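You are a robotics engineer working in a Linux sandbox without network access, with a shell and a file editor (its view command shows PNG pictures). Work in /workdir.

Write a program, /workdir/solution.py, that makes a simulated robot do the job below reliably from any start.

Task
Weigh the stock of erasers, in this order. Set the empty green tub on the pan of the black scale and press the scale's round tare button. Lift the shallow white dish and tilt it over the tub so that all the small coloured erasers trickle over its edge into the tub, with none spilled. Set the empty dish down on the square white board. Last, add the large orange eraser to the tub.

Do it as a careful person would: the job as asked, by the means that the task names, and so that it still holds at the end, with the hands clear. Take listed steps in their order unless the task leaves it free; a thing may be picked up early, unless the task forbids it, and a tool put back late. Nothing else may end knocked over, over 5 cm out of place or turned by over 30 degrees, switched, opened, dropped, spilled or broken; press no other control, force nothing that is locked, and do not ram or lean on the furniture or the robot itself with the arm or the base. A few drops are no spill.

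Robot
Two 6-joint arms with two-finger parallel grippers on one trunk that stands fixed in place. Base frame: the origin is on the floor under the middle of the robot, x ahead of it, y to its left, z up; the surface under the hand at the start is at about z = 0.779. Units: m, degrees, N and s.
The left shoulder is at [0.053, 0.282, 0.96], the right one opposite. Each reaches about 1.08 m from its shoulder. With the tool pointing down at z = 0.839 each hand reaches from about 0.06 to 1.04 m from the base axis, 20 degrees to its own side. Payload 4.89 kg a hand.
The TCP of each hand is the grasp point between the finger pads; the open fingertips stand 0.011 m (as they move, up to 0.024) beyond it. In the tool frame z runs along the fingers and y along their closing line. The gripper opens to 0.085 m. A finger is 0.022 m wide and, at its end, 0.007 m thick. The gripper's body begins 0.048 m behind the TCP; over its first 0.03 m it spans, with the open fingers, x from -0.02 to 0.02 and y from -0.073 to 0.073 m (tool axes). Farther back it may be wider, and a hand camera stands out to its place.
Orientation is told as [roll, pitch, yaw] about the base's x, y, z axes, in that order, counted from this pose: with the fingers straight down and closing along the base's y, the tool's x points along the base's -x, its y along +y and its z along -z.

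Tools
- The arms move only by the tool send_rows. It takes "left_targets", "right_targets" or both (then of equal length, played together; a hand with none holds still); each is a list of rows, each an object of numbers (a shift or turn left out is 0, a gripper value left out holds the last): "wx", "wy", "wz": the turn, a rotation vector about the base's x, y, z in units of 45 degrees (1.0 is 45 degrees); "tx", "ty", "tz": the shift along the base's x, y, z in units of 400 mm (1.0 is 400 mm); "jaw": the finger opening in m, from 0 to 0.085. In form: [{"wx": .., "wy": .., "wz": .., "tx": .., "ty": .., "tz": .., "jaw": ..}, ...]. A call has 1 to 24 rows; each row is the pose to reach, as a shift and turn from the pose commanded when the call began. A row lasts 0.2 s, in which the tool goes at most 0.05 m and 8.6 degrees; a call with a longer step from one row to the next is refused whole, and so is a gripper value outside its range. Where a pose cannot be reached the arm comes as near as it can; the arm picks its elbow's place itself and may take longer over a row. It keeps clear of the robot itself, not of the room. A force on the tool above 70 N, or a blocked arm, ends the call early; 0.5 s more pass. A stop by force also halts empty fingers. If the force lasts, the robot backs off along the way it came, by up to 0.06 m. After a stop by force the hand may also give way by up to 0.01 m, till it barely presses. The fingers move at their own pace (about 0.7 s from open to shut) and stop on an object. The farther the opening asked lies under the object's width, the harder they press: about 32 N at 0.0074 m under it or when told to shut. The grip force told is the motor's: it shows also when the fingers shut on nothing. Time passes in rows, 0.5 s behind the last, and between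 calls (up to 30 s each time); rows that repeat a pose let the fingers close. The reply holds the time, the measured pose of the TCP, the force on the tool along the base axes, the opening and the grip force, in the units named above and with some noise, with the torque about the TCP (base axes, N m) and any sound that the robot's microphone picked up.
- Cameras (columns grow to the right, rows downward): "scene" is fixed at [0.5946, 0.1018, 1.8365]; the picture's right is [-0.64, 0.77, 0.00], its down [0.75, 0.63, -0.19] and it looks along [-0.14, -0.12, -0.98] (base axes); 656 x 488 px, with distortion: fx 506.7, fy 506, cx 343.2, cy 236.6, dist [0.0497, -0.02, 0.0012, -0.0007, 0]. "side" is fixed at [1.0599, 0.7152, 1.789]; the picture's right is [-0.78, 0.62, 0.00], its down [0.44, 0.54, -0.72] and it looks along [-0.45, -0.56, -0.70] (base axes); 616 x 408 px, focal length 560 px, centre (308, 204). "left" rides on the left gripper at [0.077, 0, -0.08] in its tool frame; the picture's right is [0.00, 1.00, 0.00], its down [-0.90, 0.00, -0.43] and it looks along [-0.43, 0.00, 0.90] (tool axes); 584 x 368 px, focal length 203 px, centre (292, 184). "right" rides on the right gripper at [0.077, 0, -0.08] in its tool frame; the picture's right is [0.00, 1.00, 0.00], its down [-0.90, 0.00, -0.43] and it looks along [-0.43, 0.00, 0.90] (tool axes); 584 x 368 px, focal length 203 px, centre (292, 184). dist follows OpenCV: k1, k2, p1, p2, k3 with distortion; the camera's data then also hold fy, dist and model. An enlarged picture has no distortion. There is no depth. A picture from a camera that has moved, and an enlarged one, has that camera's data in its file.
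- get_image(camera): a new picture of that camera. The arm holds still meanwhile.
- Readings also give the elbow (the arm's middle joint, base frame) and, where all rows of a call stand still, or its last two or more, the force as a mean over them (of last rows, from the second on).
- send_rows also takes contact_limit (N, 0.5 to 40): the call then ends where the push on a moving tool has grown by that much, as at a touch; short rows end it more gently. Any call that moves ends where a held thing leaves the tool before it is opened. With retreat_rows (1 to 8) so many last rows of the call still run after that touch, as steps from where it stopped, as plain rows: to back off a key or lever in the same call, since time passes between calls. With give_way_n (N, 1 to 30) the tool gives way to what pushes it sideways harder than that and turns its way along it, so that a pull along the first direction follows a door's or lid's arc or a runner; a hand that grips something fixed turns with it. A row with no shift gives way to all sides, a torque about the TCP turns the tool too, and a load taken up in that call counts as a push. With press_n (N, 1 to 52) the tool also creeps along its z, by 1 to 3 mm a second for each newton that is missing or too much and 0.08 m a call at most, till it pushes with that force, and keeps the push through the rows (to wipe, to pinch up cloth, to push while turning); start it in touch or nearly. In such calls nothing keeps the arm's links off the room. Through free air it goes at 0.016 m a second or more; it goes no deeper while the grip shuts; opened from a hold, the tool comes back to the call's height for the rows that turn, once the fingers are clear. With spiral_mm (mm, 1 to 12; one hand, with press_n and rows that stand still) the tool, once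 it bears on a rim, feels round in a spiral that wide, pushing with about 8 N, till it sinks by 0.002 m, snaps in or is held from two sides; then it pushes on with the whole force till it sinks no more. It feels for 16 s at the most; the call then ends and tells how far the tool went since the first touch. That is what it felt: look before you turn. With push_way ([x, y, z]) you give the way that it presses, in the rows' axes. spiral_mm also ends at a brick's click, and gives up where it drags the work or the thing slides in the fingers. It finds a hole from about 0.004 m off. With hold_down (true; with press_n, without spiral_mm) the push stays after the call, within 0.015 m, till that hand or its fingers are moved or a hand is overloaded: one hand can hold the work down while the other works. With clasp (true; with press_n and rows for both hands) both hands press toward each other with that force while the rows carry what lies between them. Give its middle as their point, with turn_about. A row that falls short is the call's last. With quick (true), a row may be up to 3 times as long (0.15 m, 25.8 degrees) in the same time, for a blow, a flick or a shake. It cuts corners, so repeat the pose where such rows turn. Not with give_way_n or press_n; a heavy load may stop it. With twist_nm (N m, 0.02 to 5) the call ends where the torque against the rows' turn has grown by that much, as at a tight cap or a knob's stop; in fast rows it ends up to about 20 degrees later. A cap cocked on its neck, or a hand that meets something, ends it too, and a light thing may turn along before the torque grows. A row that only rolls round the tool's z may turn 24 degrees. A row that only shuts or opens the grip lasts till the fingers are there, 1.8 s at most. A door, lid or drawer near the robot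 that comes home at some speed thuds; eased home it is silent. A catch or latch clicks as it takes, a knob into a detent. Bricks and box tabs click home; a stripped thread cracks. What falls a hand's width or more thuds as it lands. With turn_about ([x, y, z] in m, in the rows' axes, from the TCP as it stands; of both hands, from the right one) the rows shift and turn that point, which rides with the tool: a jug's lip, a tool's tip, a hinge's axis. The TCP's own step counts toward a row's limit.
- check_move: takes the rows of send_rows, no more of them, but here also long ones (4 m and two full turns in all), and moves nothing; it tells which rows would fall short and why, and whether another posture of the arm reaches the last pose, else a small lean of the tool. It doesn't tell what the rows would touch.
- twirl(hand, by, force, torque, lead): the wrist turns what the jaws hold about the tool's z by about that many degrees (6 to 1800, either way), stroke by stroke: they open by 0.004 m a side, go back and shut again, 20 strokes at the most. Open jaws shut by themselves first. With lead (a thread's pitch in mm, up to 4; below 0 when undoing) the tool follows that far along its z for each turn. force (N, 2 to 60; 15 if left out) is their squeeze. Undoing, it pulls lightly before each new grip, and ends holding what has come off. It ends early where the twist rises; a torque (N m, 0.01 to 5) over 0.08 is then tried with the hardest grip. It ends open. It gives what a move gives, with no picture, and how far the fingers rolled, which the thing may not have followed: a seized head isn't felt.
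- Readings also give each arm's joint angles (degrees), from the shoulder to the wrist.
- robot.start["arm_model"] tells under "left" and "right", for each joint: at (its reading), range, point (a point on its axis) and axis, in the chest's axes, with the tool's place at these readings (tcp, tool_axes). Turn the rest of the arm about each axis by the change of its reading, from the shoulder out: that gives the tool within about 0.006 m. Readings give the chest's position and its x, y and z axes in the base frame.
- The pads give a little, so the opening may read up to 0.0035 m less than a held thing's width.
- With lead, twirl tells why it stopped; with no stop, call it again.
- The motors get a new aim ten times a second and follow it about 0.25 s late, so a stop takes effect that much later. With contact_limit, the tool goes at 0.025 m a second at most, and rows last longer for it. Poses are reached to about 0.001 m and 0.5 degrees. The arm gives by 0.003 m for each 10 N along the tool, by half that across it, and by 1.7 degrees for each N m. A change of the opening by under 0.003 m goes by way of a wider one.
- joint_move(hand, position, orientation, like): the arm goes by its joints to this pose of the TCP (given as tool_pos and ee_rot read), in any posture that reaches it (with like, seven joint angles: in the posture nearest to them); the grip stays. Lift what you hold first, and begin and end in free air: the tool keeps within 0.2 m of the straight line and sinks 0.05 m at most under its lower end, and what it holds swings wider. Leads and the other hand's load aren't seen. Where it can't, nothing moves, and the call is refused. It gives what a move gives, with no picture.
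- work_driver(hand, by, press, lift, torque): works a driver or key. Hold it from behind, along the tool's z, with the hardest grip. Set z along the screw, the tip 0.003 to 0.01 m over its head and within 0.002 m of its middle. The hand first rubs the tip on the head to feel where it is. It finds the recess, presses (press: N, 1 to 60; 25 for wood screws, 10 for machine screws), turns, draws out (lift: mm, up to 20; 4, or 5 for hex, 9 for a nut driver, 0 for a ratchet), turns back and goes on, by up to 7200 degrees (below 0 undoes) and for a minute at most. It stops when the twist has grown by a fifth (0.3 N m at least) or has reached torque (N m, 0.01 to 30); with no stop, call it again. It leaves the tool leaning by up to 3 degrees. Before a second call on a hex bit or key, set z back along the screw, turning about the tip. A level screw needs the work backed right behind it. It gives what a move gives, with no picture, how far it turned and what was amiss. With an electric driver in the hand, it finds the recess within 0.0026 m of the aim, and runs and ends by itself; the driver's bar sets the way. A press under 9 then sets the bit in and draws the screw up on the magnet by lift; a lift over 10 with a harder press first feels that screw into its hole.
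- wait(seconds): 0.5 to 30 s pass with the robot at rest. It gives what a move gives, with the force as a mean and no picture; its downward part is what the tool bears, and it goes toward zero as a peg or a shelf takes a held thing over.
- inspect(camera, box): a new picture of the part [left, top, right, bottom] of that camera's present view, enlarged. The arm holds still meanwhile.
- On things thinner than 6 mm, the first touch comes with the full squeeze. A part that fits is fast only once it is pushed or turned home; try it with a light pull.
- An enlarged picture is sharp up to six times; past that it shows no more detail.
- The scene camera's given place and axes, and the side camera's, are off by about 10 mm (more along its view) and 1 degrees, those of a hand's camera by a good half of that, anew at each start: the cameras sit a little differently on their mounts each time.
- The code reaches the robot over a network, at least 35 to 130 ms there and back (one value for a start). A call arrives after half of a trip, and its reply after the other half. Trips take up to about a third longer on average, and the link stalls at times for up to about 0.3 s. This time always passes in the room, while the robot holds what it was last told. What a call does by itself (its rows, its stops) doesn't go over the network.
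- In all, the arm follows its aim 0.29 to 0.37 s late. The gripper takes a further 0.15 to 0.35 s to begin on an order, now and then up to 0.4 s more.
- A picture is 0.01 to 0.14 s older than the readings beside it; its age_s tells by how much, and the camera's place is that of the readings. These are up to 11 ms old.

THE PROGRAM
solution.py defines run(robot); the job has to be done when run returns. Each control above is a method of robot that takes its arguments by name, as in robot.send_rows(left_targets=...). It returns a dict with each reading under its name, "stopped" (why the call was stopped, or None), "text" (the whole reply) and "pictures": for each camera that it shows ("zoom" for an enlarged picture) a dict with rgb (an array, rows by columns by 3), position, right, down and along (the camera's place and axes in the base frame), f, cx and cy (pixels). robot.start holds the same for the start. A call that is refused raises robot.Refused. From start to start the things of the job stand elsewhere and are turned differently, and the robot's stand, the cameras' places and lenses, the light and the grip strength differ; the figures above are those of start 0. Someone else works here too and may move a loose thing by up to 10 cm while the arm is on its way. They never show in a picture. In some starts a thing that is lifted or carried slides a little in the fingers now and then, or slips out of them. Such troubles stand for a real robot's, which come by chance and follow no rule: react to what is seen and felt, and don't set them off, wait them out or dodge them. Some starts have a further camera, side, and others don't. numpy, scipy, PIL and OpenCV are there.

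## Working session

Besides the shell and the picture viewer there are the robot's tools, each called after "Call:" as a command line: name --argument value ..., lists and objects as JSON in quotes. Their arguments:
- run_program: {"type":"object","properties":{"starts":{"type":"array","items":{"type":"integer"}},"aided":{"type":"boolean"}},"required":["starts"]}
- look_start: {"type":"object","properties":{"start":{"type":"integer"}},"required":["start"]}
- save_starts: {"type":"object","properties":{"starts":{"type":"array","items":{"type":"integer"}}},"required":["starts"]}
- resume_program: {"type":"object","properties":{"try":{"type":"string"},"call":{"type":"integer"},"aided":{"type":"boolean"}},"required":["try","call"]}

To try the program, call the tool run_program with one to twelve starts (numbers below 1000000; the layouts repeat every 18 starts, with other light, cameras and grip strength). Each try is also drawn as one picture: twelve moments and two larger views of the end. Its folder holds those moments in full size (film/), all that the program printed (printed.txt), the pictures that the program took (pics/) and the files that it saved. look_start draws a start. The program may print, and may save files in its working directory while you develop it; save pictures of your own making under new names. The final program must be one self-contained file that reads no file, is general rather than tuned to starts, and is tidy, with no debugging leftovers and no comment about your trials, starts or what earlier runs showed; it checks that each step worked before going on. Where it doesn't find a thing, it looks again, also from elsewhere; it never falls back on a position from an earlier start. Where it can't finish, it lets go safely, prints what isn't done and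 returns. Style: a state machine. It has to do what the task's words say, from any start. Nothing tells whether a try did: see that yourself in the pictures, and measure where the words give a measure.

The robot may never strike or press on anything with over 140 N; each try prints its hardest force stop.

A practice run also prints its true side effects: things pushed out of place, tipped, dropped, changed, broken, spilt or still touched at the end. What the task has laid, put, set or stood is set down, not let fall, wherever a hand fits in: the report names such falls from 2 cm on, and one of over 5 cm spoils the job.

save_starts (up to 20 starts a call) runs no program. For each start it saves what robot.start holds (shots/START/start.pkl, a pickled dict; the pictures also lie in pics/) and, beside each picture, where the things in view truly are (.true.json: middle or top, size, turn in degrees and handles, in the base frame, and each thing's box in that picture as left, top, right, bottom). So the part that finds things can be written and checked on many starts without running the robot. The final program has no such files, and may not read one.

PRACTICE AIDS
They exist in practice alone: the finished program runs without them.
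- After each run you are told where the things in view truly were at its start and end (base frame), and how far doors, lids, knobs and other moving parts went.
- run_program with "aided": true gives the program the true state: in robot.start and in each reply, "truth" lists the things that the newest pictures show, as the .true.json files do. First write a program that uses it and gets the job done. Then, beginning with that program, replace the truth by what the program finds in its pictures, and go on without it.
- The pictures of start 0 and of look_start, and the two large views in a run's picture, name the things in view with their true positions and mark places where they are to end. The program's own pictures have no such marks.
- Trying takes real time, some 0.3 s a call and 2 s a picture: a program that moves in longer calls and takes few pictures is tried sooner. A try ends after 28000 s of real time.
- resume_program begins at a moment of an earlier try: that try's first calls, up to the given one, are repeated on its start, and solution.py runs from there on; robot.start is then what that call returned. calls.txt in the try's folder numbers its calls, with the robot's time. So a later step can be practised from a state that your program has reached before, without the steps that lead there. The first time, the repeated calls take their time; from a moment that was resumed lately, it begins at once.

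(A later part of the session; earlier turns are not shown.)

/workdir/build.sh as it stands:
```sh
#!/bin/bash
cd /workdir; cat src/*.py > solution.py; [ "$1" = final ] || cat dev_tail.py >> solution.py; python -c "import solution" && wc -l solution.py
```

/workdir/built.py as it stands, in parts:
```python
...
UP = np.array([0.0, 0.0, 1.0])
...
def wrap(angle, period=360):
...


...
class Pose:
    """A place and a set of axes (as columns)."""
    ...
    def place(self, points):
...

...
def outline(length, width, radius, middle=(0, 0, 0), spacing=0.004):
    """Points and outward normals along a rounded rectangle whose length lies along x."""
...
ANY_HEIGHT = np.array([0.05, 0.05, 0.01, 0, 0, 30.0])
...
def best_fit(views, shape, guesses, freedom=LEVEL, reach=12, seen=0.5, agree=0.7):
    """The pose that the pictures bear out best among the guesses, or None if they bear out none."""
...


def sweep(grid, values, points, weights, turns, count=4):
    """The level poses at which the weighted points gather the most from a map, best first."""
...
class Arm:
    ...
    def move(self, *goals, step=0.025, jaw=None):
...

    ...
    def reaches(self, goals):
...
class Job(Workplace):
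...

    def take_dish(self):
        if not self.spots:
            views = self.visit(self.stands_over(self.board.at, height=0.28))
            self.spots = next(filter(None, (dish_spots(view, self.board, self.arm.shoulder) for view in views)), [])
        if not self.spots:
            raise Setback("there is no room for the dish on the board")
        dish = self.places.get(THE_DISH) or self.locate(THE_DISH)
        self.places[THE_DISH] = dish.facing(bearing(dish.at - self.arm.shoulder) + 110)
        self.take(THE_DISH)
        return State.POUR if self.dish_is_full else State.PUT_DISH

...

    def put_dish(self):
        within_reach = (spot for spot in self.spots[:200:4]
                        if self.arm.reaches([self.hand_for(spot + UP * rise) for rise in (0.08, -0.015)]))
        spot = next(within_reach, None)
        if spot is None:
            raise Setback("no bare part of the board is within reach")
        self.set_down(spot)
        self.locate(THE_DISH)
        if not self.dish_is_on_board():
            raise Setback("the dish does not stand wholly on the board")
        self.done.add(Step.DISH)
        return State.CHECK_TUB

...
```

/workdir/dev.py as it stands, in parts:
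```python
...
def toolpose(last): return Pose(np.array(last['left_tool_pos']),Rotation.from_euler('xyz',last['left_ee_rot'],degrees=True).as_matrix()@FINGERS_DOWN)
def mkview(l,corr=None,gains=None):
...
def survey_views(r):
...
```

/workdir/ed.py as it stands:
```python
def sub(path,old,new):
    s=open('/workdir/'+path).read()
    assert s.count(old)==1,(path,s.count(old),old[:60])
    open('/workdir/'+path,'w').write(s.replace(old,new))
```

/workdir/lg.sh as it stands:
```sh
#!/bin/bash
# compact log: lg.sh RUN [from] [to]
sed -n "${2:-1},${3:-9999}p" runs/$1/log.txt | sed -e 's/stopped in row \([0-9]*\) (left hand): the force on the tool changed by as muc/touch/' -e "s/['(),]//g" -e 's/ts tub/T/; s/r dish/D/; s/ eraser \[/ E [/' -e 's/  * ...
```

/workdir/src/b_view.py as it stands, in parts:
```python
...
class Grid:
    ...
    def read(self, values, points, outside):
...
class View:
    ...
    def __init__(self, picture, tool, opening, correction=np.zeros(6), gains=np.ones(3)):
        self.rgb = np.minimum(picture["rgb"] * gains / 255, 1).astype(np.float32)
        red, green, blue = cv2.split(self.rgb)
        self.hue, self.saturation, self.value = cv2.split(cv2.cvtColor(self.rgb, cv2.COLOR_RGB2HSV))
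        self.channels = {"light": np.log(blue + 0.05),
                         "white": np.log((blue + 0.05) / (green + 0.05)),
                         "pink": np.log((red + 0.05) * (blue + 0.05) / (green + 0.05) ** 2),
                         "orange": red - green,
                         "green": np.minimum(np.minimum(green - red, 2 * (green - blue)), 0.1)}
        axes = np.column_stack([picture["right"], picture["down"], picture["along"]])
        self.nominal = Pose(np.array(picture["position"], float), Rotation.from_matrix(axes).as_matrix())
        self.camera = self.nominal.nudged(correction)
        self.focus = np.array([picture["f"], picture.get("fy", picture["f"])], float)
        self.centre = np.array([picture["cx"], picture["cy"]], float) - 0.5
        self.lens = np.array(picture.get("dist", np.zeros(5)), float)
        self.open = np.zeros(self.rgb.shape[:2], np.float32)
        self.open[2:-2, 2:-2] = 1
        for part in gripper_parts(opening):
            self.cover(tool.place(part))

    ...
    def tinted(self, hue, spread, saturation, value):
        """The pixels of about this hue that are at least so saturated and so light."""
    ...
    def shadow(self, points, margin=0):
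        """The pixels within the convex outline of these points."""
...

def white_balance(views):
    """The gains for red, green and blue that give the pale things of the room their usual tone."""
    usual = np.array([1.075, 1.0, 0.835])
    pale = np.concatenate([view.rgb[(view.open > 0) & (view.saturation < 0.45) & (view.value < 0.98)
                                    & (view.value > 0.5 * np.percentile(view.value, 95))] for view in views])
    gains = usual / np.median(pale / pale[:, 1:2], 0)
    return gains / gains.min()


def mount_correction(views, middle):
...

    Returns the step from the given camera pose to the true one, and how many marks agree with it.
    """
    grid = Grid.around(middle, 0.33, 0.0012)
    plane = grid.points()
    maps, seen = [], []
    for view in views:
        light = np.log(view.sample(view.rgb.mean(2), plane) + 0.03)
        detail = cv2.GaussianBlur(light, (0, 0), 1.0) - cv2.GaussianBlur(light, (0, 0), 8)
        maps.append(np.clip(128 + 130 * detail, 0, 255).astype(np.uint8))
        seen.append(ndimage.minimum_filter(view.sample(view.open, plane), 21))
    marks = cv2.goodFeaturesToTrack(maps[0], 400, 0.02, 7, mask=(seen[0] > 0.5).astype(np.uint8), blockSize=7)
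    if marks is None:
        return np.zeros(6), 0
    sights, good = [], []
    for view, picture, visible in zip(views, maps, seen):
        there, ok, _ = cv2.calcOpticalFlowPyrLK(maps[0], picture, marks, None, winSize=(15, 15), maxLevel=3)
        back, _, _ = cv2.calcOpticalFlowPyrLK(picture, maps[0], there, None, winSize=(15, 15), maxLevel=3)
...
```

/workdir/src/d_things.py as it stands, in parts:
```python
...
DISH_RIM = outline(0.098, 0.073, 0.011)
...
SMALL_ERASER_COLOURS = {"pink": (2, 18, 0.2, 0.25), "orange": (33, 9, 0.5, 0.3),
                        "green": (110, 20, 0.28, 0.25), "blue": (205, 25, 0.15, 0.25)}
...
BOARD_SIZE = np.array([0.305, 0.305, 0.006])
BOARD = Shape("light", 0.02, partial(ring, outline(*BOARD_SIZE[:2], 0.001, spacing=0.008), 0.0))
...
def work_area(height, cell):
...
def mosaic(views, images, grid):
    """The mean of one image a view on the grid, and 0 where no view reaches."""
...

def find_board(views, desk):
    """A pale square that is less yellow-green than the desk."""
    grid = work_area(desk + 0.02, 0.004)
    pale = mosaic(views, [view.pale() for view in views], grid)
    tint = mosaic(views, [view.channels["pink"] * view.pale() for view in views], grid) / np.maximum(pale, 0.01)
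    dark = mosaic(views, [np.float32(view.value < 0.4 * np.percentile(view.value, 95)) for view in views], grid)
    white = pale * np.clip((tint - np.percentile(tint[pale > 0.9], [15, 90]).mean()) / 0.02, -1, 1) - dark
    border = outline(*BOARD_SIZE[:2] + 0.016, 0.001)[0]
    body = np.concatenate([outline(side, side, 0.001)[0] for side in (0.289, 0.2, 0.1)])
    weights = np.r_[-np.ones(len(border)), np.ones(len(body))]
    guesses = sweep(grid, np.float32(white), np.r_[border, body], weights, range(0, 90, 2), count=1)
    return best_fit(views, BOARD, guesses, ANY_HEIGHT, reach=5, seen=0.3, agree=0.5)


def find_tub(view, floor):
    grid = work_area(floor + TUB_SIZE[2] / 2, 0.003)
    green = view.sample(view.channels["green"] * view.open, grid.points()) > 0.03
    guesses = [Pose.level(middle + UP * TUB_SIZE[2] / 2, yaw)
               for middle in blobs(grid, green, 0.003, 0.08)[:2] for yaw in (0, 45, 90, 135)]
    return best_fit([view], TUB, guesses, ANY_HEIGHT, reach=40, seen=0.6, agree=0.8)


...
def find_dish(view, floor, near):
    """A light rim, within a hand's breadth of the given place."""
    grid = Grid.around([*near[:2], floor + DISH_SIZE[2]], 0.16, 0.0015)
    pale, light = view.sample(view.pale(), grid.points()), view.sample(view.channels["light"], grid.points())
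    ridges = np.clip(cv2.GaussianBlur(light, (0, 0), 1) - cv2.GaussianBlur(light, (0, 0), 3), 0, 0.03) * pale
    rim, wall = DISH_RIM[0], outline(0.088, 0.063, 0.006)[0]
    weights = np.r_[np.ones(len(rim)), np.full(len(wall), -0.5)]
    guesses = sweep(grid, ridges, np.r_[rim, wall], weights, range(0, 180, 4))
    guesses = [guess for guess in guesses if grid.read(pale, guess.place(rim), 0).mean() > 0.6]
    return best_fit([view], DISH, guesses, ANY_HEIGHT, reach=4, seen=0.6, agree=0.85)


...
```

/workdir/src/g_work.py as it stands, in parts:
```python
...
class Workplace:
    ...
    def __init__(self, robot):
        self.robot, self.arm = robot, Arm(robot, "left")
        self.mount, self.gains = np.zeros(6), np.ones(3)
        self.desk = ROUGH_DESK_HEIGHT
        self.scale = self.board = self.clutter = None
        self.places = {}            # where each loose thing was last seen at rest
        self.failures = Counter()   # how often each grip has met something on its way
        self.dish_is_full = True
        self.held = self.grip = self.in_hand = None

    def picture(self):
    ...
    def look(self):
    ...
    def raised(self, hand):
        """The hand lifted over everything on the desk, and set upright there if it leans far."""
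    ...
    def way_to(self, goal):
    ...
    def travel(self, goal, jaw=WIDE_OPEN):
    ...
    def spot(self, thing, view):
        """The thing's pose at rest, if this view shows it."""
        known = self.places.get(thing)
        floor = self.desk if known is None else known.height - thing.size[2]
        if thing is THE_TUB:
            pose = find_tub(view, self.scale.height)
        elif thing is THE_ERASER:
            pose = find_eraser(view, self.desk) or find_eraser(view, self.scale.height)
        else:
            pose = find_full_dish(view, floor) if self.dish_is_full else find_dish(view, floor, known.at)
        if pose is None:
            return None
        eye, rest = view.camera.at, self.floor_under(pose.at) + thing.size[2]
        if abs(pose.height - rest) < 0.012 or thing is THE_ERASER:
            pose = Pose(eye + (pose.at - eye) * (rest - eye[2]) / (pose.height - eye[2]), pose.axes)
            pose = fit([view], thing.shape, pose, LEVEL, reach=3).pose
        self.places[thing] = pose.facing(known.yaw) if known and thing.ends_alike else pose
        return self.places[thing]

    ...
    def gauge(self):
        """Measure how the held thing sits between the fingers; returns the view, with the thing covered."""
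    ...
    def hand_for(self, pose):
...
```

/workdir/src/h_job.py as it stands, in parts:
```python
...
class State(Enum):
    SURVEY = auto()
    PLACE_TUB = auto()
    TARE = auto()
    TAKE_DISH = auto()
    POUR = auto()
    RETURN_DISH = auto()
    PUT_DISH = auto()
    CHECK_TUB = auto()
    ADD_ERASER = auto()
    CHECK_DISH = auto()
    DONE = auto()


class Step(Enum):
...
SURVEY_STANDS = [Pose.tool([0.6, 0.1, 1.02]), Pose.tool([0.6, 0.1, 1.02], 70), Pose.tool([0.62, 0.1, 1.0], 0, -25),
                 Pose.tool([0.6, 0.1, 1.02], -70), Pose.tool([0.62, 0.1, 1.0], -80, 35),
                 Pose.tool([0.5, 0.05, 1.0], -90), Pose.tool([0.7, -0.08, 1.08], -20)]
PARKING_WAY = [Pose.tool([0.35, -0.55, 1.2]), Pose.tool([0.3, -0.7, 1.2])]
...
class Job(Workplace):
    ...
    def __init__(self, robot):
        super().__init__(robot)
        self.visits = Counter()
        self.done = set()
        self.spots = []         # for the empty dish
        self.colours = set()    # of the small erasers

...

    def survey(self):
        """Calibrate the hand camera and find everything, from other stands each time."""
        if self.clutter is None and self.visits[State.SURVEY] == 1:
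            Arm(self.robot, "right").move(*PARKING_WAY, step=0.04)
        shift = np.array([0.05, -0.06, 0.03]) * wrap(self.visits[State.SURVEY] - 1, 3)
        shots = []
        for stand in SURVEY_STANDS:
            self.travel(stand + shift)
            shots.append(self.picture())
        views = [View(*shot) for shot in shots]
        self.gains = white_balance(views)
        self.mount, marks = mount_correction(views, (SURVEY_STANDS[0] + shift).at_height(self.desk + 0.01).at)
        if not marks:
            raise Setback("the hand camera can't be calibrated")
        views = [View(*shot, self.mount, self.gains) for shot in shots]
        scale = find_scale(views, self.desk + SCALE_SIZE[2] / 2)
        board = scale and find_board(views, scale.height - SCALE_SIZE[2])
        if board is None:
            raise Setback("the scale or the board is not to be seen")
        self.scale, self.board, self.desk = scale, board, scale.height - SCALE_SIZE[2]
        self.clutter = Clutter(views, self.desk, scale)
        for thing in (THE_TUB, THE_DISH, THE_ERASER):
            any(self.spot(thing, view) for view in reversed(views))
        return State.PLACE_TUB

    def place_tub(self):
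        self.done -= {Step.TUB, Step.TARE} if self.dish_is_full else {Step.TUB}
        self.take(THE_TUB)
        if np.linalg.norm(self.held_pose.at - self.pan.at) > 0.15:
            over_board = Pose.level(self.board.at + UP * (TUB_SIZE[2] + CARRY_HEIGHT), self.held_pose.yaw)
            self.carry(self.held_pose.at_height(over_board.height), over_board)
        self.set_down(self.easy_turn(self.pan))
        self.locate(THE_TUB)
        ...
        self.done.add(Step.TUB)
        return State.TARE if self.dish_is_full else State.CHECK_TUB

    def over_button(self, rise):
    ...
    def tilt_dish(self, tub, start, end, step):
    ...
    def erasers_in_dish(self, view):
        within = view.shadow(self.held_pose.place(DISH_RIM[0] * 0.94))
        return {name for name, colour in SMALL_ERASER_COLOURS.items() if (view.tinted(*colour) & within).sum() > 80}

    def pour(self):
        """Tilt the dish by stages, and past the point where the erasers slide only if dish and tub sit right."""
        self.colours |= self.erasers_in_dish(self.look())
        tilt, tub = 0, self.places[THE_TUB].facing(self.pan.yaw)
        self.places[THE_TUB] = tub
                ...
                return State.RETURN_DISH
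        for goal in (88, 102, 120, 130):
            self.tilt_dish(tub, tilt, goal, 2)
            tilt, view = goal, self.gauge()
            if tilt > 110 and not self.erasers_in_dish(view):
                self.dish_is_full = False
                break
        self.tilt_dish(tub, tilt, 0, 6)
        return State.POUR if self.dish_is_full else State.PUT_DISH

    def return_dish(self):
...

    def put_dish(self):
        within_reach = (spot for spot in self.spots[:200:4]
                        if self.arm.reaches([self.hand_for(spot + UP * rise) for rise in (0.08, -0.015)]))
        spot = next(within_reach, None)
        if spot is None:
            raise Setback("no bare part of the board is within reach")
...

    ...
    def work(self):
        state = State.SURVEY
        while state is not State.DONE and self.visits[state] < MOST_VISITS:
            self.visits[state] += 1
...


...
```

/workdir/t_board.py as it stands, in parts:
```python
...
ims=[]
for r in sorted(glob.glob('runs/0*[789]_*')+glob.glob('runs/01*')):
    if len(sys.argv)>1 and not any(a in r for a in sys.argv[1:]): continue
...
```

```bash
cd /workdir && cat > e2.py <<'EOF'
from ed import sub
s=open('src/d_things.py').read()
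a=s.index('def find_board'); b=s.index('def find_tub')
s=s[:a]+'''def find_board(views, desk):
    """A square that is lighter just inside its edge than just outside."""
    grid = work_area(desk + 0.02, 0.004)
    relief = mosaic(views, [np.clip(detail(view.channels["light"], 4), -0.02, 0.02) for view in views], grid)
    border, body = (outline(*BOARD_SIZE[:2] + margin, 0.001)[0] for margin in (0.012, -0.012))
    weights = np.r_[-np.ones(len(border)), np.ones(len(body))]
    guesses = sweep(grid, relief, np.r_[border, body], weights, range(0, 90, 2))
    return best_fit(views, BOARD, guesses, ANY_HEIGHT, reach=5, seen=0.3, agree=0.6)


'''+s[b:]
open('src/d_things.py','w').write(s)
sub('src/d_things.py','np.clip(cv2.GaussianBlur(light, (0, 0), 1) - cv2.GaussianBlur(light, (0, 0), 3), 0, 0.03) * pale','np.clip(detail(light, 3), 0, 0.03) * pale')
sub('src/b_view.py','''        detail = cv2.GaussianBlur(light, (0, 0), 1.0) - cv2.GaussianBlur(light, (0, 0), 8)
        maps.append(np.clip(128 + 130 * detail, 0, 255).astype(np.uint8))''','''        maps.append(np.clip(128 + 130 * detail(light, 8), 0, 255).astype(np.uint8))''')
sub('src/b_view.py','''def white_balance(views):''','''def detail(image, reach):
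    """How much lighter each pixel is than its surroundings."""
    return cv2.GaussianBlur(image, (0, 0), 1) - cv2.GaussianBlur(image, (0, 0), reach)


def white_balance(views):''')
sub('src/b_view.py','''                         "pink": np.log((red + 0.05) * (blue + 0.05) / (green + 0.05) ** 2),
''','')
EOF
python e2.py; grep -n '"pink"' src/*.py; cat > t_empty.py <<'EOF'
from dev import *
for r in sorted(glob.glob('runs/0*[789]_*')+glob.glob('runs/01*')):
    if len(sys.argv)>1 and not any(a in r for a in sys.argv[1:]): continue
    L,views,m,g=survey_views(r); out=[]
    for i,l in enumerate(L):
        if l['held']=='dish' and l['tag'] in('pour','put_dish','take_dish'):
            v=mkview(l,m,g); p=toolpose(l['last'])@Pose(*l['in_hand'])
            w=v.shadow(p.place(DISH_RIM[0]*0.94))
            if p.tilt<10 and l['tag']!='take_dish': out.append(l['tag'][:3]+str([int((v.tinted(*c)&w).sum()) for c in SMALL_ERASER_COLOURS.values()]).replace(' ',''))
    print(r[5:],*out[:1],*out[-1:])
EOF
python t_empty.py
```

```text
src/d_things.py:24:SMALL_ERASER_COLOURS = {"pink": (2, 18, 0.2, 0.25), "orange": (33, 9, 0.5, 0.3),
007_start14 pou[1160,1057,1709,1728] put[0,0,0,0]
008_start14 pou[1196,1144,1763,1798] put[0,0,0,0]
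008_start15 pou[1020,961,1364,1418] put[0,0,0,0]
008_start16 pou[1192,1115,1815,1837] pou[1151,973,1294,1318]
008_start3 pou[1018,913,1356,1377] put[0,0,0,0]
008_start4 pou[1067,987,1487,1494] put[0,0,0,0]
008_start5 pou[1011,948,1340,1369] put[0,0,0,0]
009_start16 pou[1149,1056,1678,1677] put[0,0,0,0]
009_start19 pou[1162,998,1513,1538] put[0,0,0,0]
009_start20 pou[1144,1049,1545,1597] put[0,0,0,0]
009_start24 pou[893,857,1158,1219] pou[0,0,0,0]
009_start25
009_start26 pou[1042,1024,1572,1578] put[0,0,0,0]
009_start27 pou[1112,1019,1516,1551] put[0,0,0,0]
009_start28 pou[1072,1031,1510,1545] put[0,0,0,0]
```

View /workdir/v/a.png

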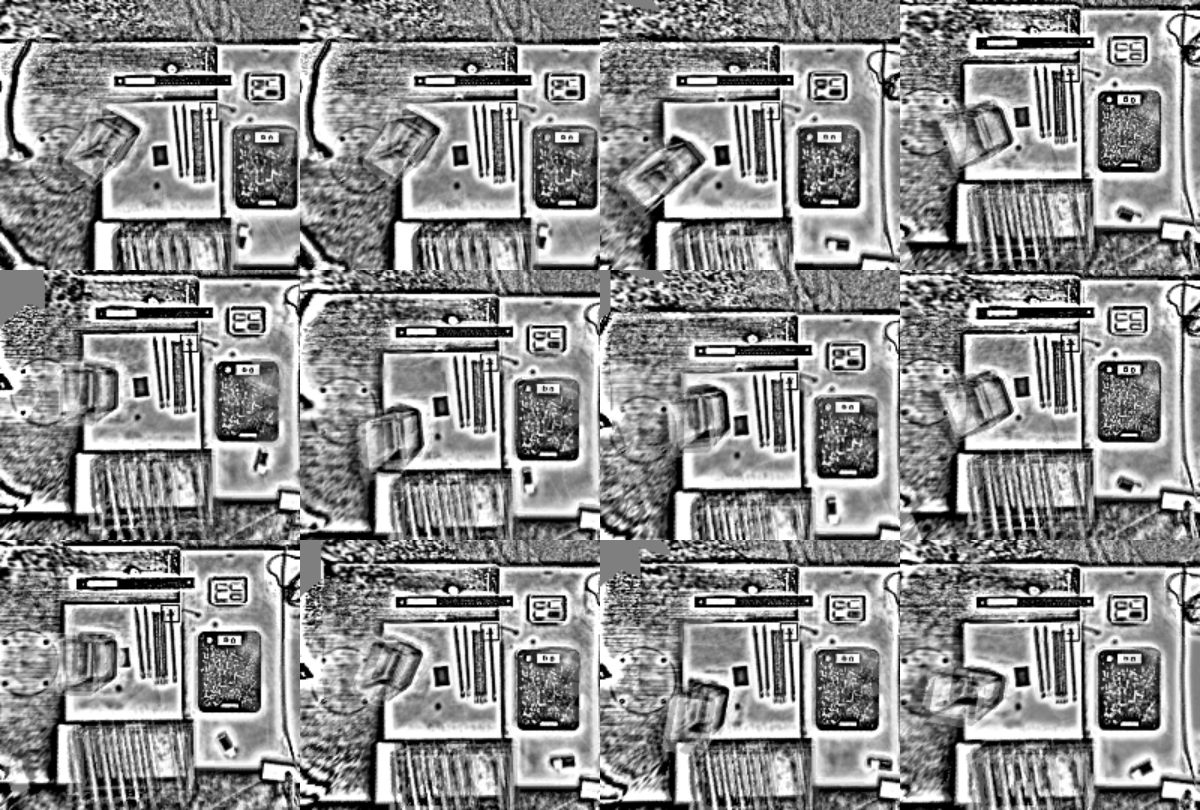

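```bash
cd /workdir && cat > e2.py <<'EOF'
from ed import sub
J='src/h_job.py'
sub(J,'''    SURVEY = auto()
''','''    PARK = auto()
    SURVEY = auto()
''')
sub(J,'''        super().__init__(robot)
''','''        super().__init__(robot)
        self.idle_arm = Arm(robot, "right")
        self.dish_is_full = True
''')
sub('src/g_work.py','''        self.dish_is_full = True
''','''        self.tub_is_empty = True
''')
sub('src/g_work.py','if self.dish_is_full else find_dish','if self.tub_is_empty else find_dish')
sub(J,'''    def survey(self):
        """Calibrate the hand camera and find everything, from other stands each time."""
        if self.clutter is None and self.visits[State.SURVEY] == 1:
            Arm(self.robot, "right").move(*PARKING_WAY, step=0.04)
        shift = np.array([0.05, -0.06, 0.03]) * wrap(self.visits[State.SURVEY] - 1, 3)
        shots = []
        for stand in SURVEY_STANDS:
            self.travel(stand + shift)
            shots.append(self.picture())
''','''    def park(self):
        self.idle_arm.move(*PARKING_WAY, step=0.04)
        return State.SURVEY

    def survey(self):
        """Calibrate the hand camera and find everything, from other stands each time."""
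        shift = np.array([0.04, -0.03, 0.02]) * wrap(self.visits[State.SURVEY] - 1, 3)
        shots = []
        for stand in SURVEY_STANDS:
            if self.arm.reaches(self.way_to(stand + shift)):
                self.travel(stand + shift)
                shots.append(self.picture())
''')
sub(J,'''        state = State.SURVEY
''','''        state = State.PARK
''')
sub(J,'{Step.TUB, Step.TARE} if self.dish_is_full else','{Step.TUB, Step.TARE} if self.tub_is_empty else')
sub(J,'''        return State.TARE if self.dish_is_full else State.CHECK_TUB
''','''        if self.tub_is_empty:
            return State.TARE
        return State.TAKE_DISH if self.dish_is_full else State.CHECK_TUB
''')
sub(J,'.sum() > 80}','.sum() > 200}')
sub(J,'''        self.colours |= self.erasers_in_dish(self.look())
        tilt, tub''','''        colours = self.erasers_in_dish(self.gauge())
        self.colours |= colours
        if not colours and not self.tub_is_empty:
            self.dish_is_full = False
            return State.PUT_DISH
        tilt, tub''')
sub(J,'''        for goal in (88, 102, 120, 130):
            self.tilt_dish(tub, tilt, goal, 2)
            tilt, view = goal, self.gauge()
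            if tilt > 110 and not self.erasers_in_dish(view):
                self.dish_is_full = False
                break
        self.tilt_dish(tub, tilt, 0, 6)
        return State.POUR if self.dish_is_full else State.PUT_DISH
''','''        steepest = 120 if self.tub_is_empty else 130
        self.tub_is_empty = False
        for goal in (88, 102, steepest):
            self.tilt_dish(tub, tilt, goal, 2)
            tilt = goal
            self.gauge()
        self.tilt_dish(tub, tilt, 0, 6)
        return State.POUR
''')
sub(J,'''    def put_dish(self):
        within_reach = (spot for spot in self.spots[:200:4]
                        if self.arm.reaches([self.hand_for(spot + UP * rise) for rise in (0.08, -0.015)]))
        spot = next(within_reach, None)
''','''    def reaches_spot(self, spot):
        hand = self.hand_for(spot)
        return self.arm.reaches([hand + UP * 0.08, hand + UP * -0.015, hand + UP * 0.08, self.raised(hand)])

    def put_dish(self):
        spot = next(filter(self.reaches_spot, self.spots[:200:4]), None)
''')
EOF
python e2.py; ./build.sh
```

```text
1319 solution.py
```

Call:
run_program --starts '[19,24,25,240,232,222]' --aided true

```text
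start 19: the program ran to its end; ended at 192 s after 116 calls; force stops 0; side effects: none; picture: runs/013_start19/film.png
truly, at the start (base frame, m): small parts tub middle [0.603, -0.198, 0.813], turned -2.0 degrees; kitchen scale pan top [0.658, 0.13, 0.778], turned -90.0 degrees; kitchen scale tare button middle [0.554, 0.075, 0.779], slid to -0.0 (shut 0.0, open 0.002); eraser dish middle [0.42, 0.13, 0.77], turned -90.0 degrees; small block eraser middle [0.408, 0.15, 0.768], turned -90.0 degrees; small block eraser middle [0.408, 0.11, 0.768], turned -90.0 degrees; small block eraser middle [0.434, 0.15, 0.768], turned -90.0 degrees; small block eraser middle [0.434, 0.11, 0.768], turned -90.0 degrees; square work board middle [0.611, -0.151, 0.782], turned -89.0 degrees; eraser middle [0.846, 0.124, 0.766], turned 30.0 degrees; shavings bin middle [0.41, 0.353, 0.859], turned -96.0 degrees; electric pencil sharpener middle [0.423, 0.341, 0.84], turned -96.0 degrees; small barrel plug middle [0.414, 0.287, 0.781], turned -6.0 degrees; kitchen scale middle [0.64, 0.13, 0.769], turned -90.0 degrees; sharpener lead middle [0.498, 0.422, 0.771]; unsharpened pencil middle [0.568, -0.018, 0.789], turned -176.0 degrees
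truly, at the end (base frame, m): small parts tub middle [0.659, 0.132, 0.805], turned 72.0 degrees; kitchen scale pan top [0.658, 0.13, 0.778], turned -90.0 degrees; kitchen scale tare button middle [0.554, 0.075, 0.779], slid to -0.0 (shut 0.0, open 0.002); eraser dish middle [0.64, -0.222, 0.795], turned -163.0 degrees; small block eraser middle [0.644, 0.131, 0.786], turned -110.0 degrees; small block eraser middle [0.655, 0.164, 0.786], turned 72.0 degrees; small block eraser middle [0.668, 0.12, 0.786], turned -107.0 degrees; small block eraser middle [0.677, 0.149, 0.786], turned 73.0 degrees; square work board middle [0.611, -0.151, 0.782], turned -89.0 degrees; eraser middle [0.659, 0.131, 0.797], turned -18.0 degrees; sticky note middle [0.6, -0.152, 0.785], turned -84.0 degrees; sharpened pencil middle [0.559, -0.105, 0.789], turned -174.0 degrees; sharpened pencil middle [0.556, -0.084, 0.789], turned -176.0 degrees; unsharpened pencil middle [0.574, -0.064, 0.789], turned -177.0 degrees; unsharpened pencil middle [0.574, -0.056, 0.789], turned -177.0 degrees; unsharpened pencil middle [0.575, -0.047, 0.789], turned -177.0 degrees
truly, parts that move: kitchen scale tare button slides from 0 (shut) to 2 (open) mm: -0 at the start, -0 to 1.4 on the way, -0 at the end; clamp lever turns from -3 (shut) to 75 (open) degrees: -0.5 at the start, -0.5 to -0.5 on the way, -0.5 at the end
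Done.

start 24: the program ran to its end; ended at 193 s after 116 calls; force stops 0; side effects: none; picture: runs/013_start24/film.png
truly, at the start (base frame, m): small parts tub middle [0.722, -0.171, 0.812], turned -10.0 degrees; kitchen scale pan top [0.708, 0.18, 0.778], turned -90.0 degrees; kitchen scale tare button middle [0.604, 0.125, 0.779], slid to -0.0 (shut 0.0, open 0.002); eraser dish middle [0.47, 0.18, 0.77], turned -90.0 degrees; small block eraser middle [0.458, 0.2, 0.768], turned -90.0 degrees; small block eraser middle [0.458, 0.16, 0.768], turned -90.0 degrees; small block eraser middle [0.484, 0.2, 0.768], turned -90.0 degrees; small block eraser middle [0.484, 0.16, 0.768], turned -90.0 degrees; square work board middle [0.662, -0.101, 0.782], turned -89.0 degrees; eraser middle [0.898, 0.275, 0.766], turned -97.0 degrees; electric pencil sharpener middle [0.473, 0.391, 0.84], turned -96.0 degrees; small barrel plug middle [0.464, 0.337, 0.781], turned -6.0 degrees; steel ruler middle [0.453, -0.071, 0.78], turned -90.0 degrees; sharpener lead middle [0.548, 0.472, 0.771]; kitchen scale middle [0.69, 0.18, 0.769], turned -90.0 degrees; sharpened pencil middle [0.609, -0.055, 0.789], turned -174.0 degrees
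truly, at the end (base frame, m): small parts tub middle [0.711, 0.18, 0.805], turned -102.0 degrees; kitchen scale pan top [0.708, 0.18, 0.778], turned -90.0 degrees; kitchen scale tare button middle [0.604, 0.125, 0.779], slid to -0.0 (shut 0.0, open 0.002); eraser dish middle [0.689, -0.173, 0.795], turned -158.0 degrees; small block eraser middle [0.697, 0.173, 0.786], turned -102.0 degrees; small block eraser middle [0.704, 0.206, 0.786], turned 76.0 degrees; small block eraser middle [0.721, 0.165, 0.786], turned -100.0 degrees; small block eraser middle [0.726, 0.185, 0.797], turned 164.0 degrees; square work board middle [0.661, -0.101, 0.782], turned -89.0 degrees; eraser middle [0.696, 0.182, 0.802], turned -100.0 degrees; sticky note middle [0.65, -0.102, 0.785], turned -84.0 degrees; sharpened pencil middle [0.609, -0.055, 0.789], turned -174.0 degrees; sharpened pencil middle [0.606, -0.034, 0.789], turned -176.0 degrees; unsharpened pencil middle [0.624, -0.014, 0.789], turned -177.0 degrees; unsharpened pencil middle [0.624, -0.005, 0.789], turned -177.0 degrees; unsharpened pencil middle [0.625, 0.003, 0.789], turned -177.0 degrees
truly, parts that move: kitchen scale tare button slides from 0 (shut) to 2 (open) mm: -0 at the start, -0 to 1.5 on the way, -0 at the end; clamp lever turns from -3 (shut) to 75 (open) degrees: -0.5 at the start, -0.5 to -0.5 on the way, -0.5 at the end
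Done.

start 25: the program ran to its end; ended at 277 s after 168 calls; force stops 0; side effects: none; picture: runs/013_start25/film.png
truly, at the start (base frame, m): small parts tub middle [0.673, -0.244, 0.812], turned -100.0 degrees; kitchen scale pan top [0.708, 0.13, 0.778], turned -90.0 degrees; kitchen scale tare button middle [0.604, 0.075, 0.779], slid to -0.0 (shut 0.0, open 0.002); eraser dish middle [0.47, 0.13, 0.77], turned -90.0 degrees; small block eraser middle [0.458, 0.15, 0.768], turned -90.0 degrees; small block eraser middle [0.458, 0.11, 0.768], turned -90.0 degrees; small block eraser middle [0.484, 0.15, 0.768], turned -90.0 degrees; small block eraser middle [0.484, 0.11, 0.768], turned -90.0 degrees; square work board middle [0.661, -0.151, 0.782], turned -89.0 degrees; eraser middle [0.915, 0.168, 0.766], turned -62.0 degrees; electric pencil sharpener middle [0.473, 0.341, 0.84], turned -96.0 degrees; kitchen scale middle [0.69, 0.13, 0.769], turned -90.0 degrees; small barrel plug middle [0.464, 0.287, 0.781], turned -6.0 degrees; unsharpened pencil middle [0.618, -0.018, 0.789], turned -176.0 degrees; unsharpened pencil middle [0.621, -0.038, 0.789], turned -177.0 degrees; unsharpened pencil middle [0.625, -0.047, 0.789], turned -177.0 degrees
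truly, at the end (base frame, m): small parts tub middle [0.706, 0.131, 0.805], turned -106.0 degrees; kitchen scale pan top [0.708, 0.13, 0.778], turned -90.0 degrees; kitchen scale tare button middle [0.604, 0.075, 0.779], slid to -0.0 (shut 0.0, open 0.002); eraser dish middle [0.659, -0.232, 0.795], turned -162.0 degrees; small block eraser middle [0.69, 0.125, 0.786], turned -106.0 degrees; small block eraser middle [0.698, 0.154, 0.786], turned 74.0 degrees; small block eraser middle [0.714, 0.116, 0.791], turned -104.0 degrees; small block eraser middle [0.722, 0.145, 0.786], turned 76.0 degrees; square work board middle [0.661, -0.151, 0.782], turned -89.0 degrees; eraser middle [0.705, 0.128, 0.804], turned -15.0 degrees; sticky note middle [0.65, -0.152, 0.785], turned -84.0 degrees; sharpened pencil middle [0.609, -0.105, 0.789], turned -174.0 degrees; sharpened pencil middle [0.606, -0.084, 0.789], turned -176.0 degrees; unsharpened pencil middle [0.624, -0.064, 0.789], turned -177.0 degrees; unsharpened pencil middle [0.624, -0.056, 0.789], turned -177.0 degrees; unsharpened pencil middle [0.625, -0.047, 0.789], turned -177.0 degrees
truly, parts that move: kitchen scale tare button slides from 0 (shut) to 2 (open) mm: -0 at the start, -0 to 1.5 on the way, -0 at the end; clamp lever turns from -3 (shut) to 75 (open) degrees: -0.5 at the start, -0.5 to -0.5 on the way, -0.5 at the end
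ADD_ERASER: it slipped out of the fingers
ADD_ERASER: it slipped out of the fingers
Done.

start 240: the program ran to its end; ended at 233 s after 135 calls; force stops 0; side effects: none; picture: runs/013_start240/film.png
truly, at the start (base frame, m): small parts tub middle [0.722, -0.171, 0.812], turned -10.0 degrees; kitchen scale pan top [0.708, 0.18, 0.778], turned -90.0 degrees; kitchen scale tare button middle [0.604, 0.125, 0.779], slid to -0.0 (shut 0.0, open 0.002); eraser dish middle [0.47, 0.18, 0.77], turned -90.0 degrees; small block eraser middle [0.458, 0.2, 0.768], turned -90.0 degrees; small block eraser middle [0.458, 0.16, 0.768], turned -90.0 degrees; small block eraser middle [0.484, 0.2, 0.768], turned -90.0 degrees; small block eraser middle [0.484, 0.16, 0.768], turned -90.0 degrees; square work board middle [0.662, -0.101, 0.782], turned -89.0 degrees; eraser middle [0.898, 0.275, 0.766], turned -97.0 degrees; shavings bin middle [0.46, 0.403, 0.859], turned -96.0 degrees; electric pencil sharpener middle [0.473, 0.391, 0.84], turned -96.0 degrees; small barrel plug middle [0.464, 0.337, 0.781], turned -6.0 degrees; kitchen scale middle [0.69, 0.18, 0.769], turned -90.0 degrees; unsharpened pencil middle [0.619, 0.032, 0.789], turned -176.0 degrees; unsharpened pencil middle [0.621, 0.012, 0.789], turned -177.0 degrees
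truly, at the end (base frame, m): small parts tub middle [0.709, 0.181, 0.805], turned -102.0 degrees; kitchen scale pan top [0.708, 0.18, 0.778], turned -90.0 degrees; kitchen scale tare button middle [0.604, 0.125, 0.779], slid to -0.0 (shut 0.0, open 0.002); eraser dish middle [0.69, -0.173, 0.795], turned -158.0 degrees; small block eraser middle [0.693, 0.172, 0.786], turned -102.0 degrees; small block eraser middle [0.701, 0.208, 0.786], turned 78.0 degrees; small block eraser middle [0.718, 0.167, 0.786], turned -102.0 degrees; small block eraser middle [0.726, 0.203, 0.786], turned 78.0 degrees; square work board middle [0.662, -0.101, 0.782], turned -89.0 degrees; eraser middle [0.701, 0.181, 0.797], turned -102.0 degrees; sticky note middle [0.65, -0.102, 0.785], turned -84.0 degrees; sharpened pencil middle [0.609, -0.055, 0.789], turned -174.0 degrees; sharpened pencil middle [0.606, -0.034, 0.789], turned -176.0 degrees; unsharpened pencil middle [0.624, -0.014, 0.789], turned -177.0 degrees; unsharpened pencil middle [0.624, -0.005, 0.789], turned -177.0 degrees; unsharpened pencil middle [0.625, 0.003, 0.789], turned -177.0 degrees
truly, parts that move: kitchen scale tare button slides from 0 (shut) to 2 (open) mm: -0 at the start, -0 to 1.5 on the way, -0 at the end; clamp lever turns from -3 (shut) to 75 (open) degrees: -0.5 at the start, -0.5 to -0.5 on the way, -0.5 at the end
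TAKE_DISH: it slipped out of the fingers
Done.

start 232: the program ran to its end; ended at 223 s after 138 calls; force stops 0; side effects: none; picture: runs/013_start232/film.png
truly, at the start (base frame, m): small parts tub middle [0.631, -0.219, 0.812], turned -160.0 degrees; kitchen scale pan top [0.658, 0.13, 0.778], turned -90.0 degrees; kitchen scale tare button middle [0.554, 0.075, 0.779], slid to -0.0 (shut 0.0, open 0.002); eraser dish middle [0.42, 0.13, 0.77], turned -90.0 degrees; small block eraser middle [0.408, 0.15, 0.768], turned -90.0 degrees; small block eraser middle [0.408, 0.11, 0.768], turned -90.0 degrees; small block eraser middle [0.434, 0.15, 0.768], turned -90.0 degrees; small block eraser middle [0.434, 0.11, 0.768], turned -90.0 degrees; square work board middle [0.611, -0.151, 0.782], turned -89.0 degrees; eraser middle [0.878, 0.132, 0.766], turned 69.0 degrees; shavings bin middle [0.41, 0.353, 0.859], turned -96.0 degrees; electric pencil sharpener middle [0.423, 0.341, 0.84], turned -96.0 degrees; small barrel plug middle [0.414, 0.287, 0.781], turned -6.0 degrees
truly, at the end (base frame, m): small parts tub middle [0.656, 0.132, 0.805], turned -109.0 degrees; kitchen scale pan top [0.658, 0.13, 0.778], turned -90.0 degrees; kitchen scale tare button middle [0.554, 0.075, 0.779], slid to -0.0 (shut 0.0, open 0.002); eraser dish middle [0.642, -0.222, 0.795], turned -163.0 degrees; small block eraser middle [0.638, 0.125, 0.786], turned -109.0 degrees; small block eraser middle [0.65, 0.158, 0.786], turned 72.0 degrees; small block eraser middle [0.663, 0.116, 0.786], turned -109.0 degrees; small block eraser middle [0.672, 0.144, 0.786], turned 72.0 degrees; square work board middle [0.611, -0.151, 0.782], turned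 -89.0 degrees; eraser middle [0.646, 0.133, 0.797], turned 70.0 degrees; sticky note middle [0.6, -0.152, 0.785], turned -84.0 degrees; sharpened pencil middle [0.559, -0.105, 0.789], turned -174.0 degrees; sharpened pencil middle [0.556, -0.084, 0.789], turned -176.0 degrees; unsharpened pencil middle [0.574, -0.064, 0.789], turned -177.0 degrees; unsharpened pencil middle [0.574, -0.056, 0.789], turned -177.0 degrees; unsharpened pencil middle [0.575, -0.047, 0.789], turned -177.0 degrees
truly, parts that move: kitchen scale tare button slides from 0 (shut) to 2 (open) mm: -0 at the start, -0 to 1.4 on the way, -0 at the end; clamp lever turns from -3 (shut) to 75 (open) degrees: -0.5 at the start, -0.5 to -0.5 on the way, -0.5 at the end
ADD_ERASER: the fingers are 0.0000 apart, so the large eraser is not held right
Done.

start 222: the program ran to its end; ended at 185 s after 116 calls; force stops 0; side effects: none; picture: runs/013_start222/film.png
truly, at the start (base frame, m): small parts tub middle [0.722, -0.171, 0.812], turned -10.0 degrees; kitchen scale pan top [0.708, 0.18, 0.778], turned -90.0 degrees; kitchen scale tare button middle [0.604, 0.125, 0.779], slid to -0.0 (shut 0.0, open 0.002); eraser dish middle [0.47, 0.18, 0.77], turned -90.0 degrees; small block eraser middle [0.458, 0.2, 0.768], turned -90.0 degrees; small block eraser middle [0.458, 0.16, 0.768], turned -90.0 degrees; small block eraser middle [0.484, 0.2, 0.768], turned -90.0 degrees; small block eraser middle [0.484, 0.16, 0.768], turned -90.0 degrees; square work board middle [0.661, -0.101, 0.782], turned -89.0 degrees; eraser middle [0.898, 0.275, 0.766], turned -97.0 degrees; shavings bin middle [0.46, 0.403, 0.859], turned -96.0 degrees; electric pencil sharpener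 middle [0.473, 0.391, 0.84], turned -96.0 degrees; small barrel plug middle [0.464, 0.337, 0.781], turned -6.0 degrees; kitchen scale middle [0.69, 0.18, 0.769], turned -90.0 degrees; unsharpened pencil middle [0.619, 0.032, 0.789], turned -176.0 degrees
truly, at the end (base frame, m): small parts tub middle [0.71, 0.18, 0.805], turned -102.0 degrees; kitchen scale pan top [0.708, 0.18, 0.778], turned -90.0 degrees; eraser dish middle [0.688, -0.173, 0.795], turned -158.0 degrees; small block eraser middle [0.693, 0.173, 0.786], turned -101.0 degrees; small block eraser middle [0.701, 0.205, 0.786], turned 78.0 degrees; small block eraser middle [0.719, 0.168, 0.786], turned -102.0 degrees; small block eraser middle [0.722, 0.185, 0.798], turned -102.0 degrees; square work board middle [0.661, -0.101, 0.782], turned -89.0 degrees; eraser middle [0.692, 0.182, 0.802], turned -99.0 degrees; sticky note middle [0.65, -0.102, 0.785], turned -84.0 degrees; sharpened pencil middle [0.609, -0.055, 0.789], turned -174.0 degrees; sharpened pencil middle [0.606, -0.034, 0.789], turned -176.0 degrees; unsharpened pencil middle [0.624, -0.014, 0.789], turned -177.0 degrees; unsharpened pencil middle [0.624, -0.006, 0.789], turned -177.0 degrees; unsharpened pencil middle [0.625, 0.003, 0.789], turned -177.0 degrees; unsharpened pencil middle [0.621, 0.012, 0.789], turned -177.0 degrees
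truly, parts that move: kitchen scale tare button slides from 0 (shut) to 2 (open) mm: -0 at the start, -0 to 1.5 on the way, -0 at the end; clamp lever turns from -3 (shut) to 75 (open) degrees: -0.5 at the start, -0.5 to -0.5 on the way, -0.5 at the end
Done.
```

```bash
cd /workdir; n=$(grep -n "== add_eraser" runs/013_start25/log.txt | head -1 | cut -d: -f1); ./lg.sh 013_start25 $n | grep -v " area " | sed 's/T \[[^;]*;//; s/D \[[^;]*;//'; echo; n=$(grep -n "== add_eraser" runs/013_start232/log.txt | head -1 | cut -d: -f1); ./lg.sh 013_start232 $n $((n+24)) | grep -v " area " | sed 's/T \[[^;]*;//; s/D \[[^;]*;//'
```

```text
 152.6 == add_eraser
 155.5 pic 28   E [0.915 0.168 0.766] y-62.0 t0;
 155.5 spot large E [0.9145 0.1687 0.7722] y-61 t0
 155.5 check left hand would fall short: row 2 3 4 row 2: joint 3 at its end 1 is at the shoulder; short by 0.008 m and 15.0 degrees; another posture of the arm reaches
 155.5 choose_grip large eraser 1 [-4.0 -2.0 -61.0]
 159.7 pic 29   E [0.915 0.168 0.766] y-62.0 t0;
 159.7 spot large E [0.9155 0.1682 0.7722] y-62 t0
 170.6 pic 30   E [0.916 0.168 0.788] y-62.0 t0;
 170.6 gauge [0.9164 0.1678 0.7921] y-62 t1 slide [-0.0 1.0 1.0] [-0.0 1.0 0.0] 0.0223
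 170.6 stop [heard: thud] [0.915 0.1683 0.8856] [0.3 1.1 0.7]
 173.1 stop stopped in row 1 left hand: the held thing left the tool; the comman [] [0.915 0.1685 0.8846] [0.8 0.5 -0.1]
 178.0 free_hand "Droppedit slipped out of the fingers"
 178.0 == check_tub
 180.7 pic 31   E [0.915 0.166 0.766] y-62.0 t0;
 180.7 spot tub [0.7042 0.1307 0.8332] y74 t0
 184.1 pic 32   E [0.915 0.166 0.766] y-62.0 t0;
 188.9 pic 33   E [0.915 0.166 0.766] y-62.0 t0;
 188.9 == add_eraser
 192.2 pic 34   E [0.915 0.166 0.766] y-62.0 t0;
 192.2 spot large E [0.915 0.1665 0.7722] y-62 t0
 192.2 check left hand would fall short: row 2 3 4 row 2: joint 3 at its end 1 is at the shoulder; short by 0.008 m and 16.0 degrees; no clear posture reaches the last 
 192.2 choose_grip large eraser 3 [10.0 -18.0 28.0]
 196.3 pic 35   E [0.915 0.166 0.766] y-62.0 t0;
 196.3 spot large eraser None
 201.7 pic 36   E [0.915 0.166 0.766] y-62.0 t0;
 201.7 spot large E [0.9145 0.1668 0.7722] y-62 t0
 212.8 stop stopped in row 5 left hand: the held thing left the tool; the comman [] [0.9111 0.1639 0.8055] [0.1 0.8 0.5]
 219.8 free_hand "Droppedit slipped out of the fingers"
 219.8 == check_tub
 224.9 pic 37   E [0.903 0.159 0.766] y-60.0 t0;
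 224.9 spot tub [0.7043 0.1307 0.8332] y74 t0
 228.4 pic 38   E [0.903 0.159 0.766] y-60.0 t0;
 233.2 pic 39   E [0.903 0.159 0.766] y-60.0 t0;
 233.2 == add_eraser
 236.5 pic 40   E [0.903 0.159 0.766] y-60.0 t0;
 236.5 spot large E [0.9031 0.1596 0.7722] y-58 t0
 236.5 choose_grip large eraser 1 [-4.0 -3.0 -58.0]
 240.5 pic 41   E [0.903 0.159 0.766] y-60.0 t0;
 240.5 spot large E [0.9036 0.1591 0.7722] y-60 t0
 251.7 pic 42   E [0.903 0.159 0.787] y-60.0 t0;
 251.7 gauge [0.9039 0.1581 0.7907] y-60 t1 slide [-1.0 0.0 4.0] [-0.0 1.0 0.0] 0.022
 257.5 pic 43   E [0.703 0.131 0.867] y-16.0 t1;
 257.5 gauge [0.7018 0.1323 0.8742] y-16 t3 slide [1.0 1.0 -0.0] [-0.0 4.0 0.0] 0.022
 257.5 follow_tub True [0.7043 0.1307 0.8332] y74 t0
 259.1 stop touch [] [0.7027 0.1303 0.827] [0.8 0.4 2.2]
 267.7 == check_tub
 271.3 pic 44   E [0.705 0.128 0.804] y-15.0 t20;
 271.3 spot tub [0.7047 0.1304 0.8332] y74 t0
 271.3 == check_dish
 275.3 pic 45   E [0.705 0.128 0.804] y-15.0 t20;
 275.3 spot dish [0.6588 -0.2306 0.8063] y18 t0
 277.3 free_hand None
 277.3 scale [0.6904 0.13 0.7782] y-0 t0 board [0.6618 -0.1488 0.7863] y1 t0 visits {POUR: 2 CHECK_TUB: 4 ADD_ERASER: 3}

 148.3 == add_eraser
 151.1 pic 28   E [0.878 0.132 0.766] y69.0 t0;
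 151.1 spot large E [0.8781 0.1321 0.7724] y69 t0
 151.1 check left hand would fall short: row 2 3 row 2: joint 3 at its end 1 is at the shoulder; short by 0.004 m and 5.0 degrees; another posture of the arm reaches the
 151.1 choose_grip large eraser 10 [-2.0 -5.0 -21.0]
 153.9 pic 29   E [0.878 0.132 0.766] y69.0 t0;
 153.9 spot large E [0.8781 0.1322 0.7724] y69 t0
 167.7 free_hand "Droppedthe fingers are 0.0000 apart so the large eraser is not held right"
 167.7 == check_tub
 172.3 pic 30   E [0.82 0.165 0.766] y69.0 t0;
 172.3 spot tub [0.6547 0.1318 0.8334] y71 t0
 175.7 pic 31   E [0.82 0.165 0.766] y69.0 t0;
 180.4 pic 32   E [0.82 0.165 0.766] y69.0 t0;
```

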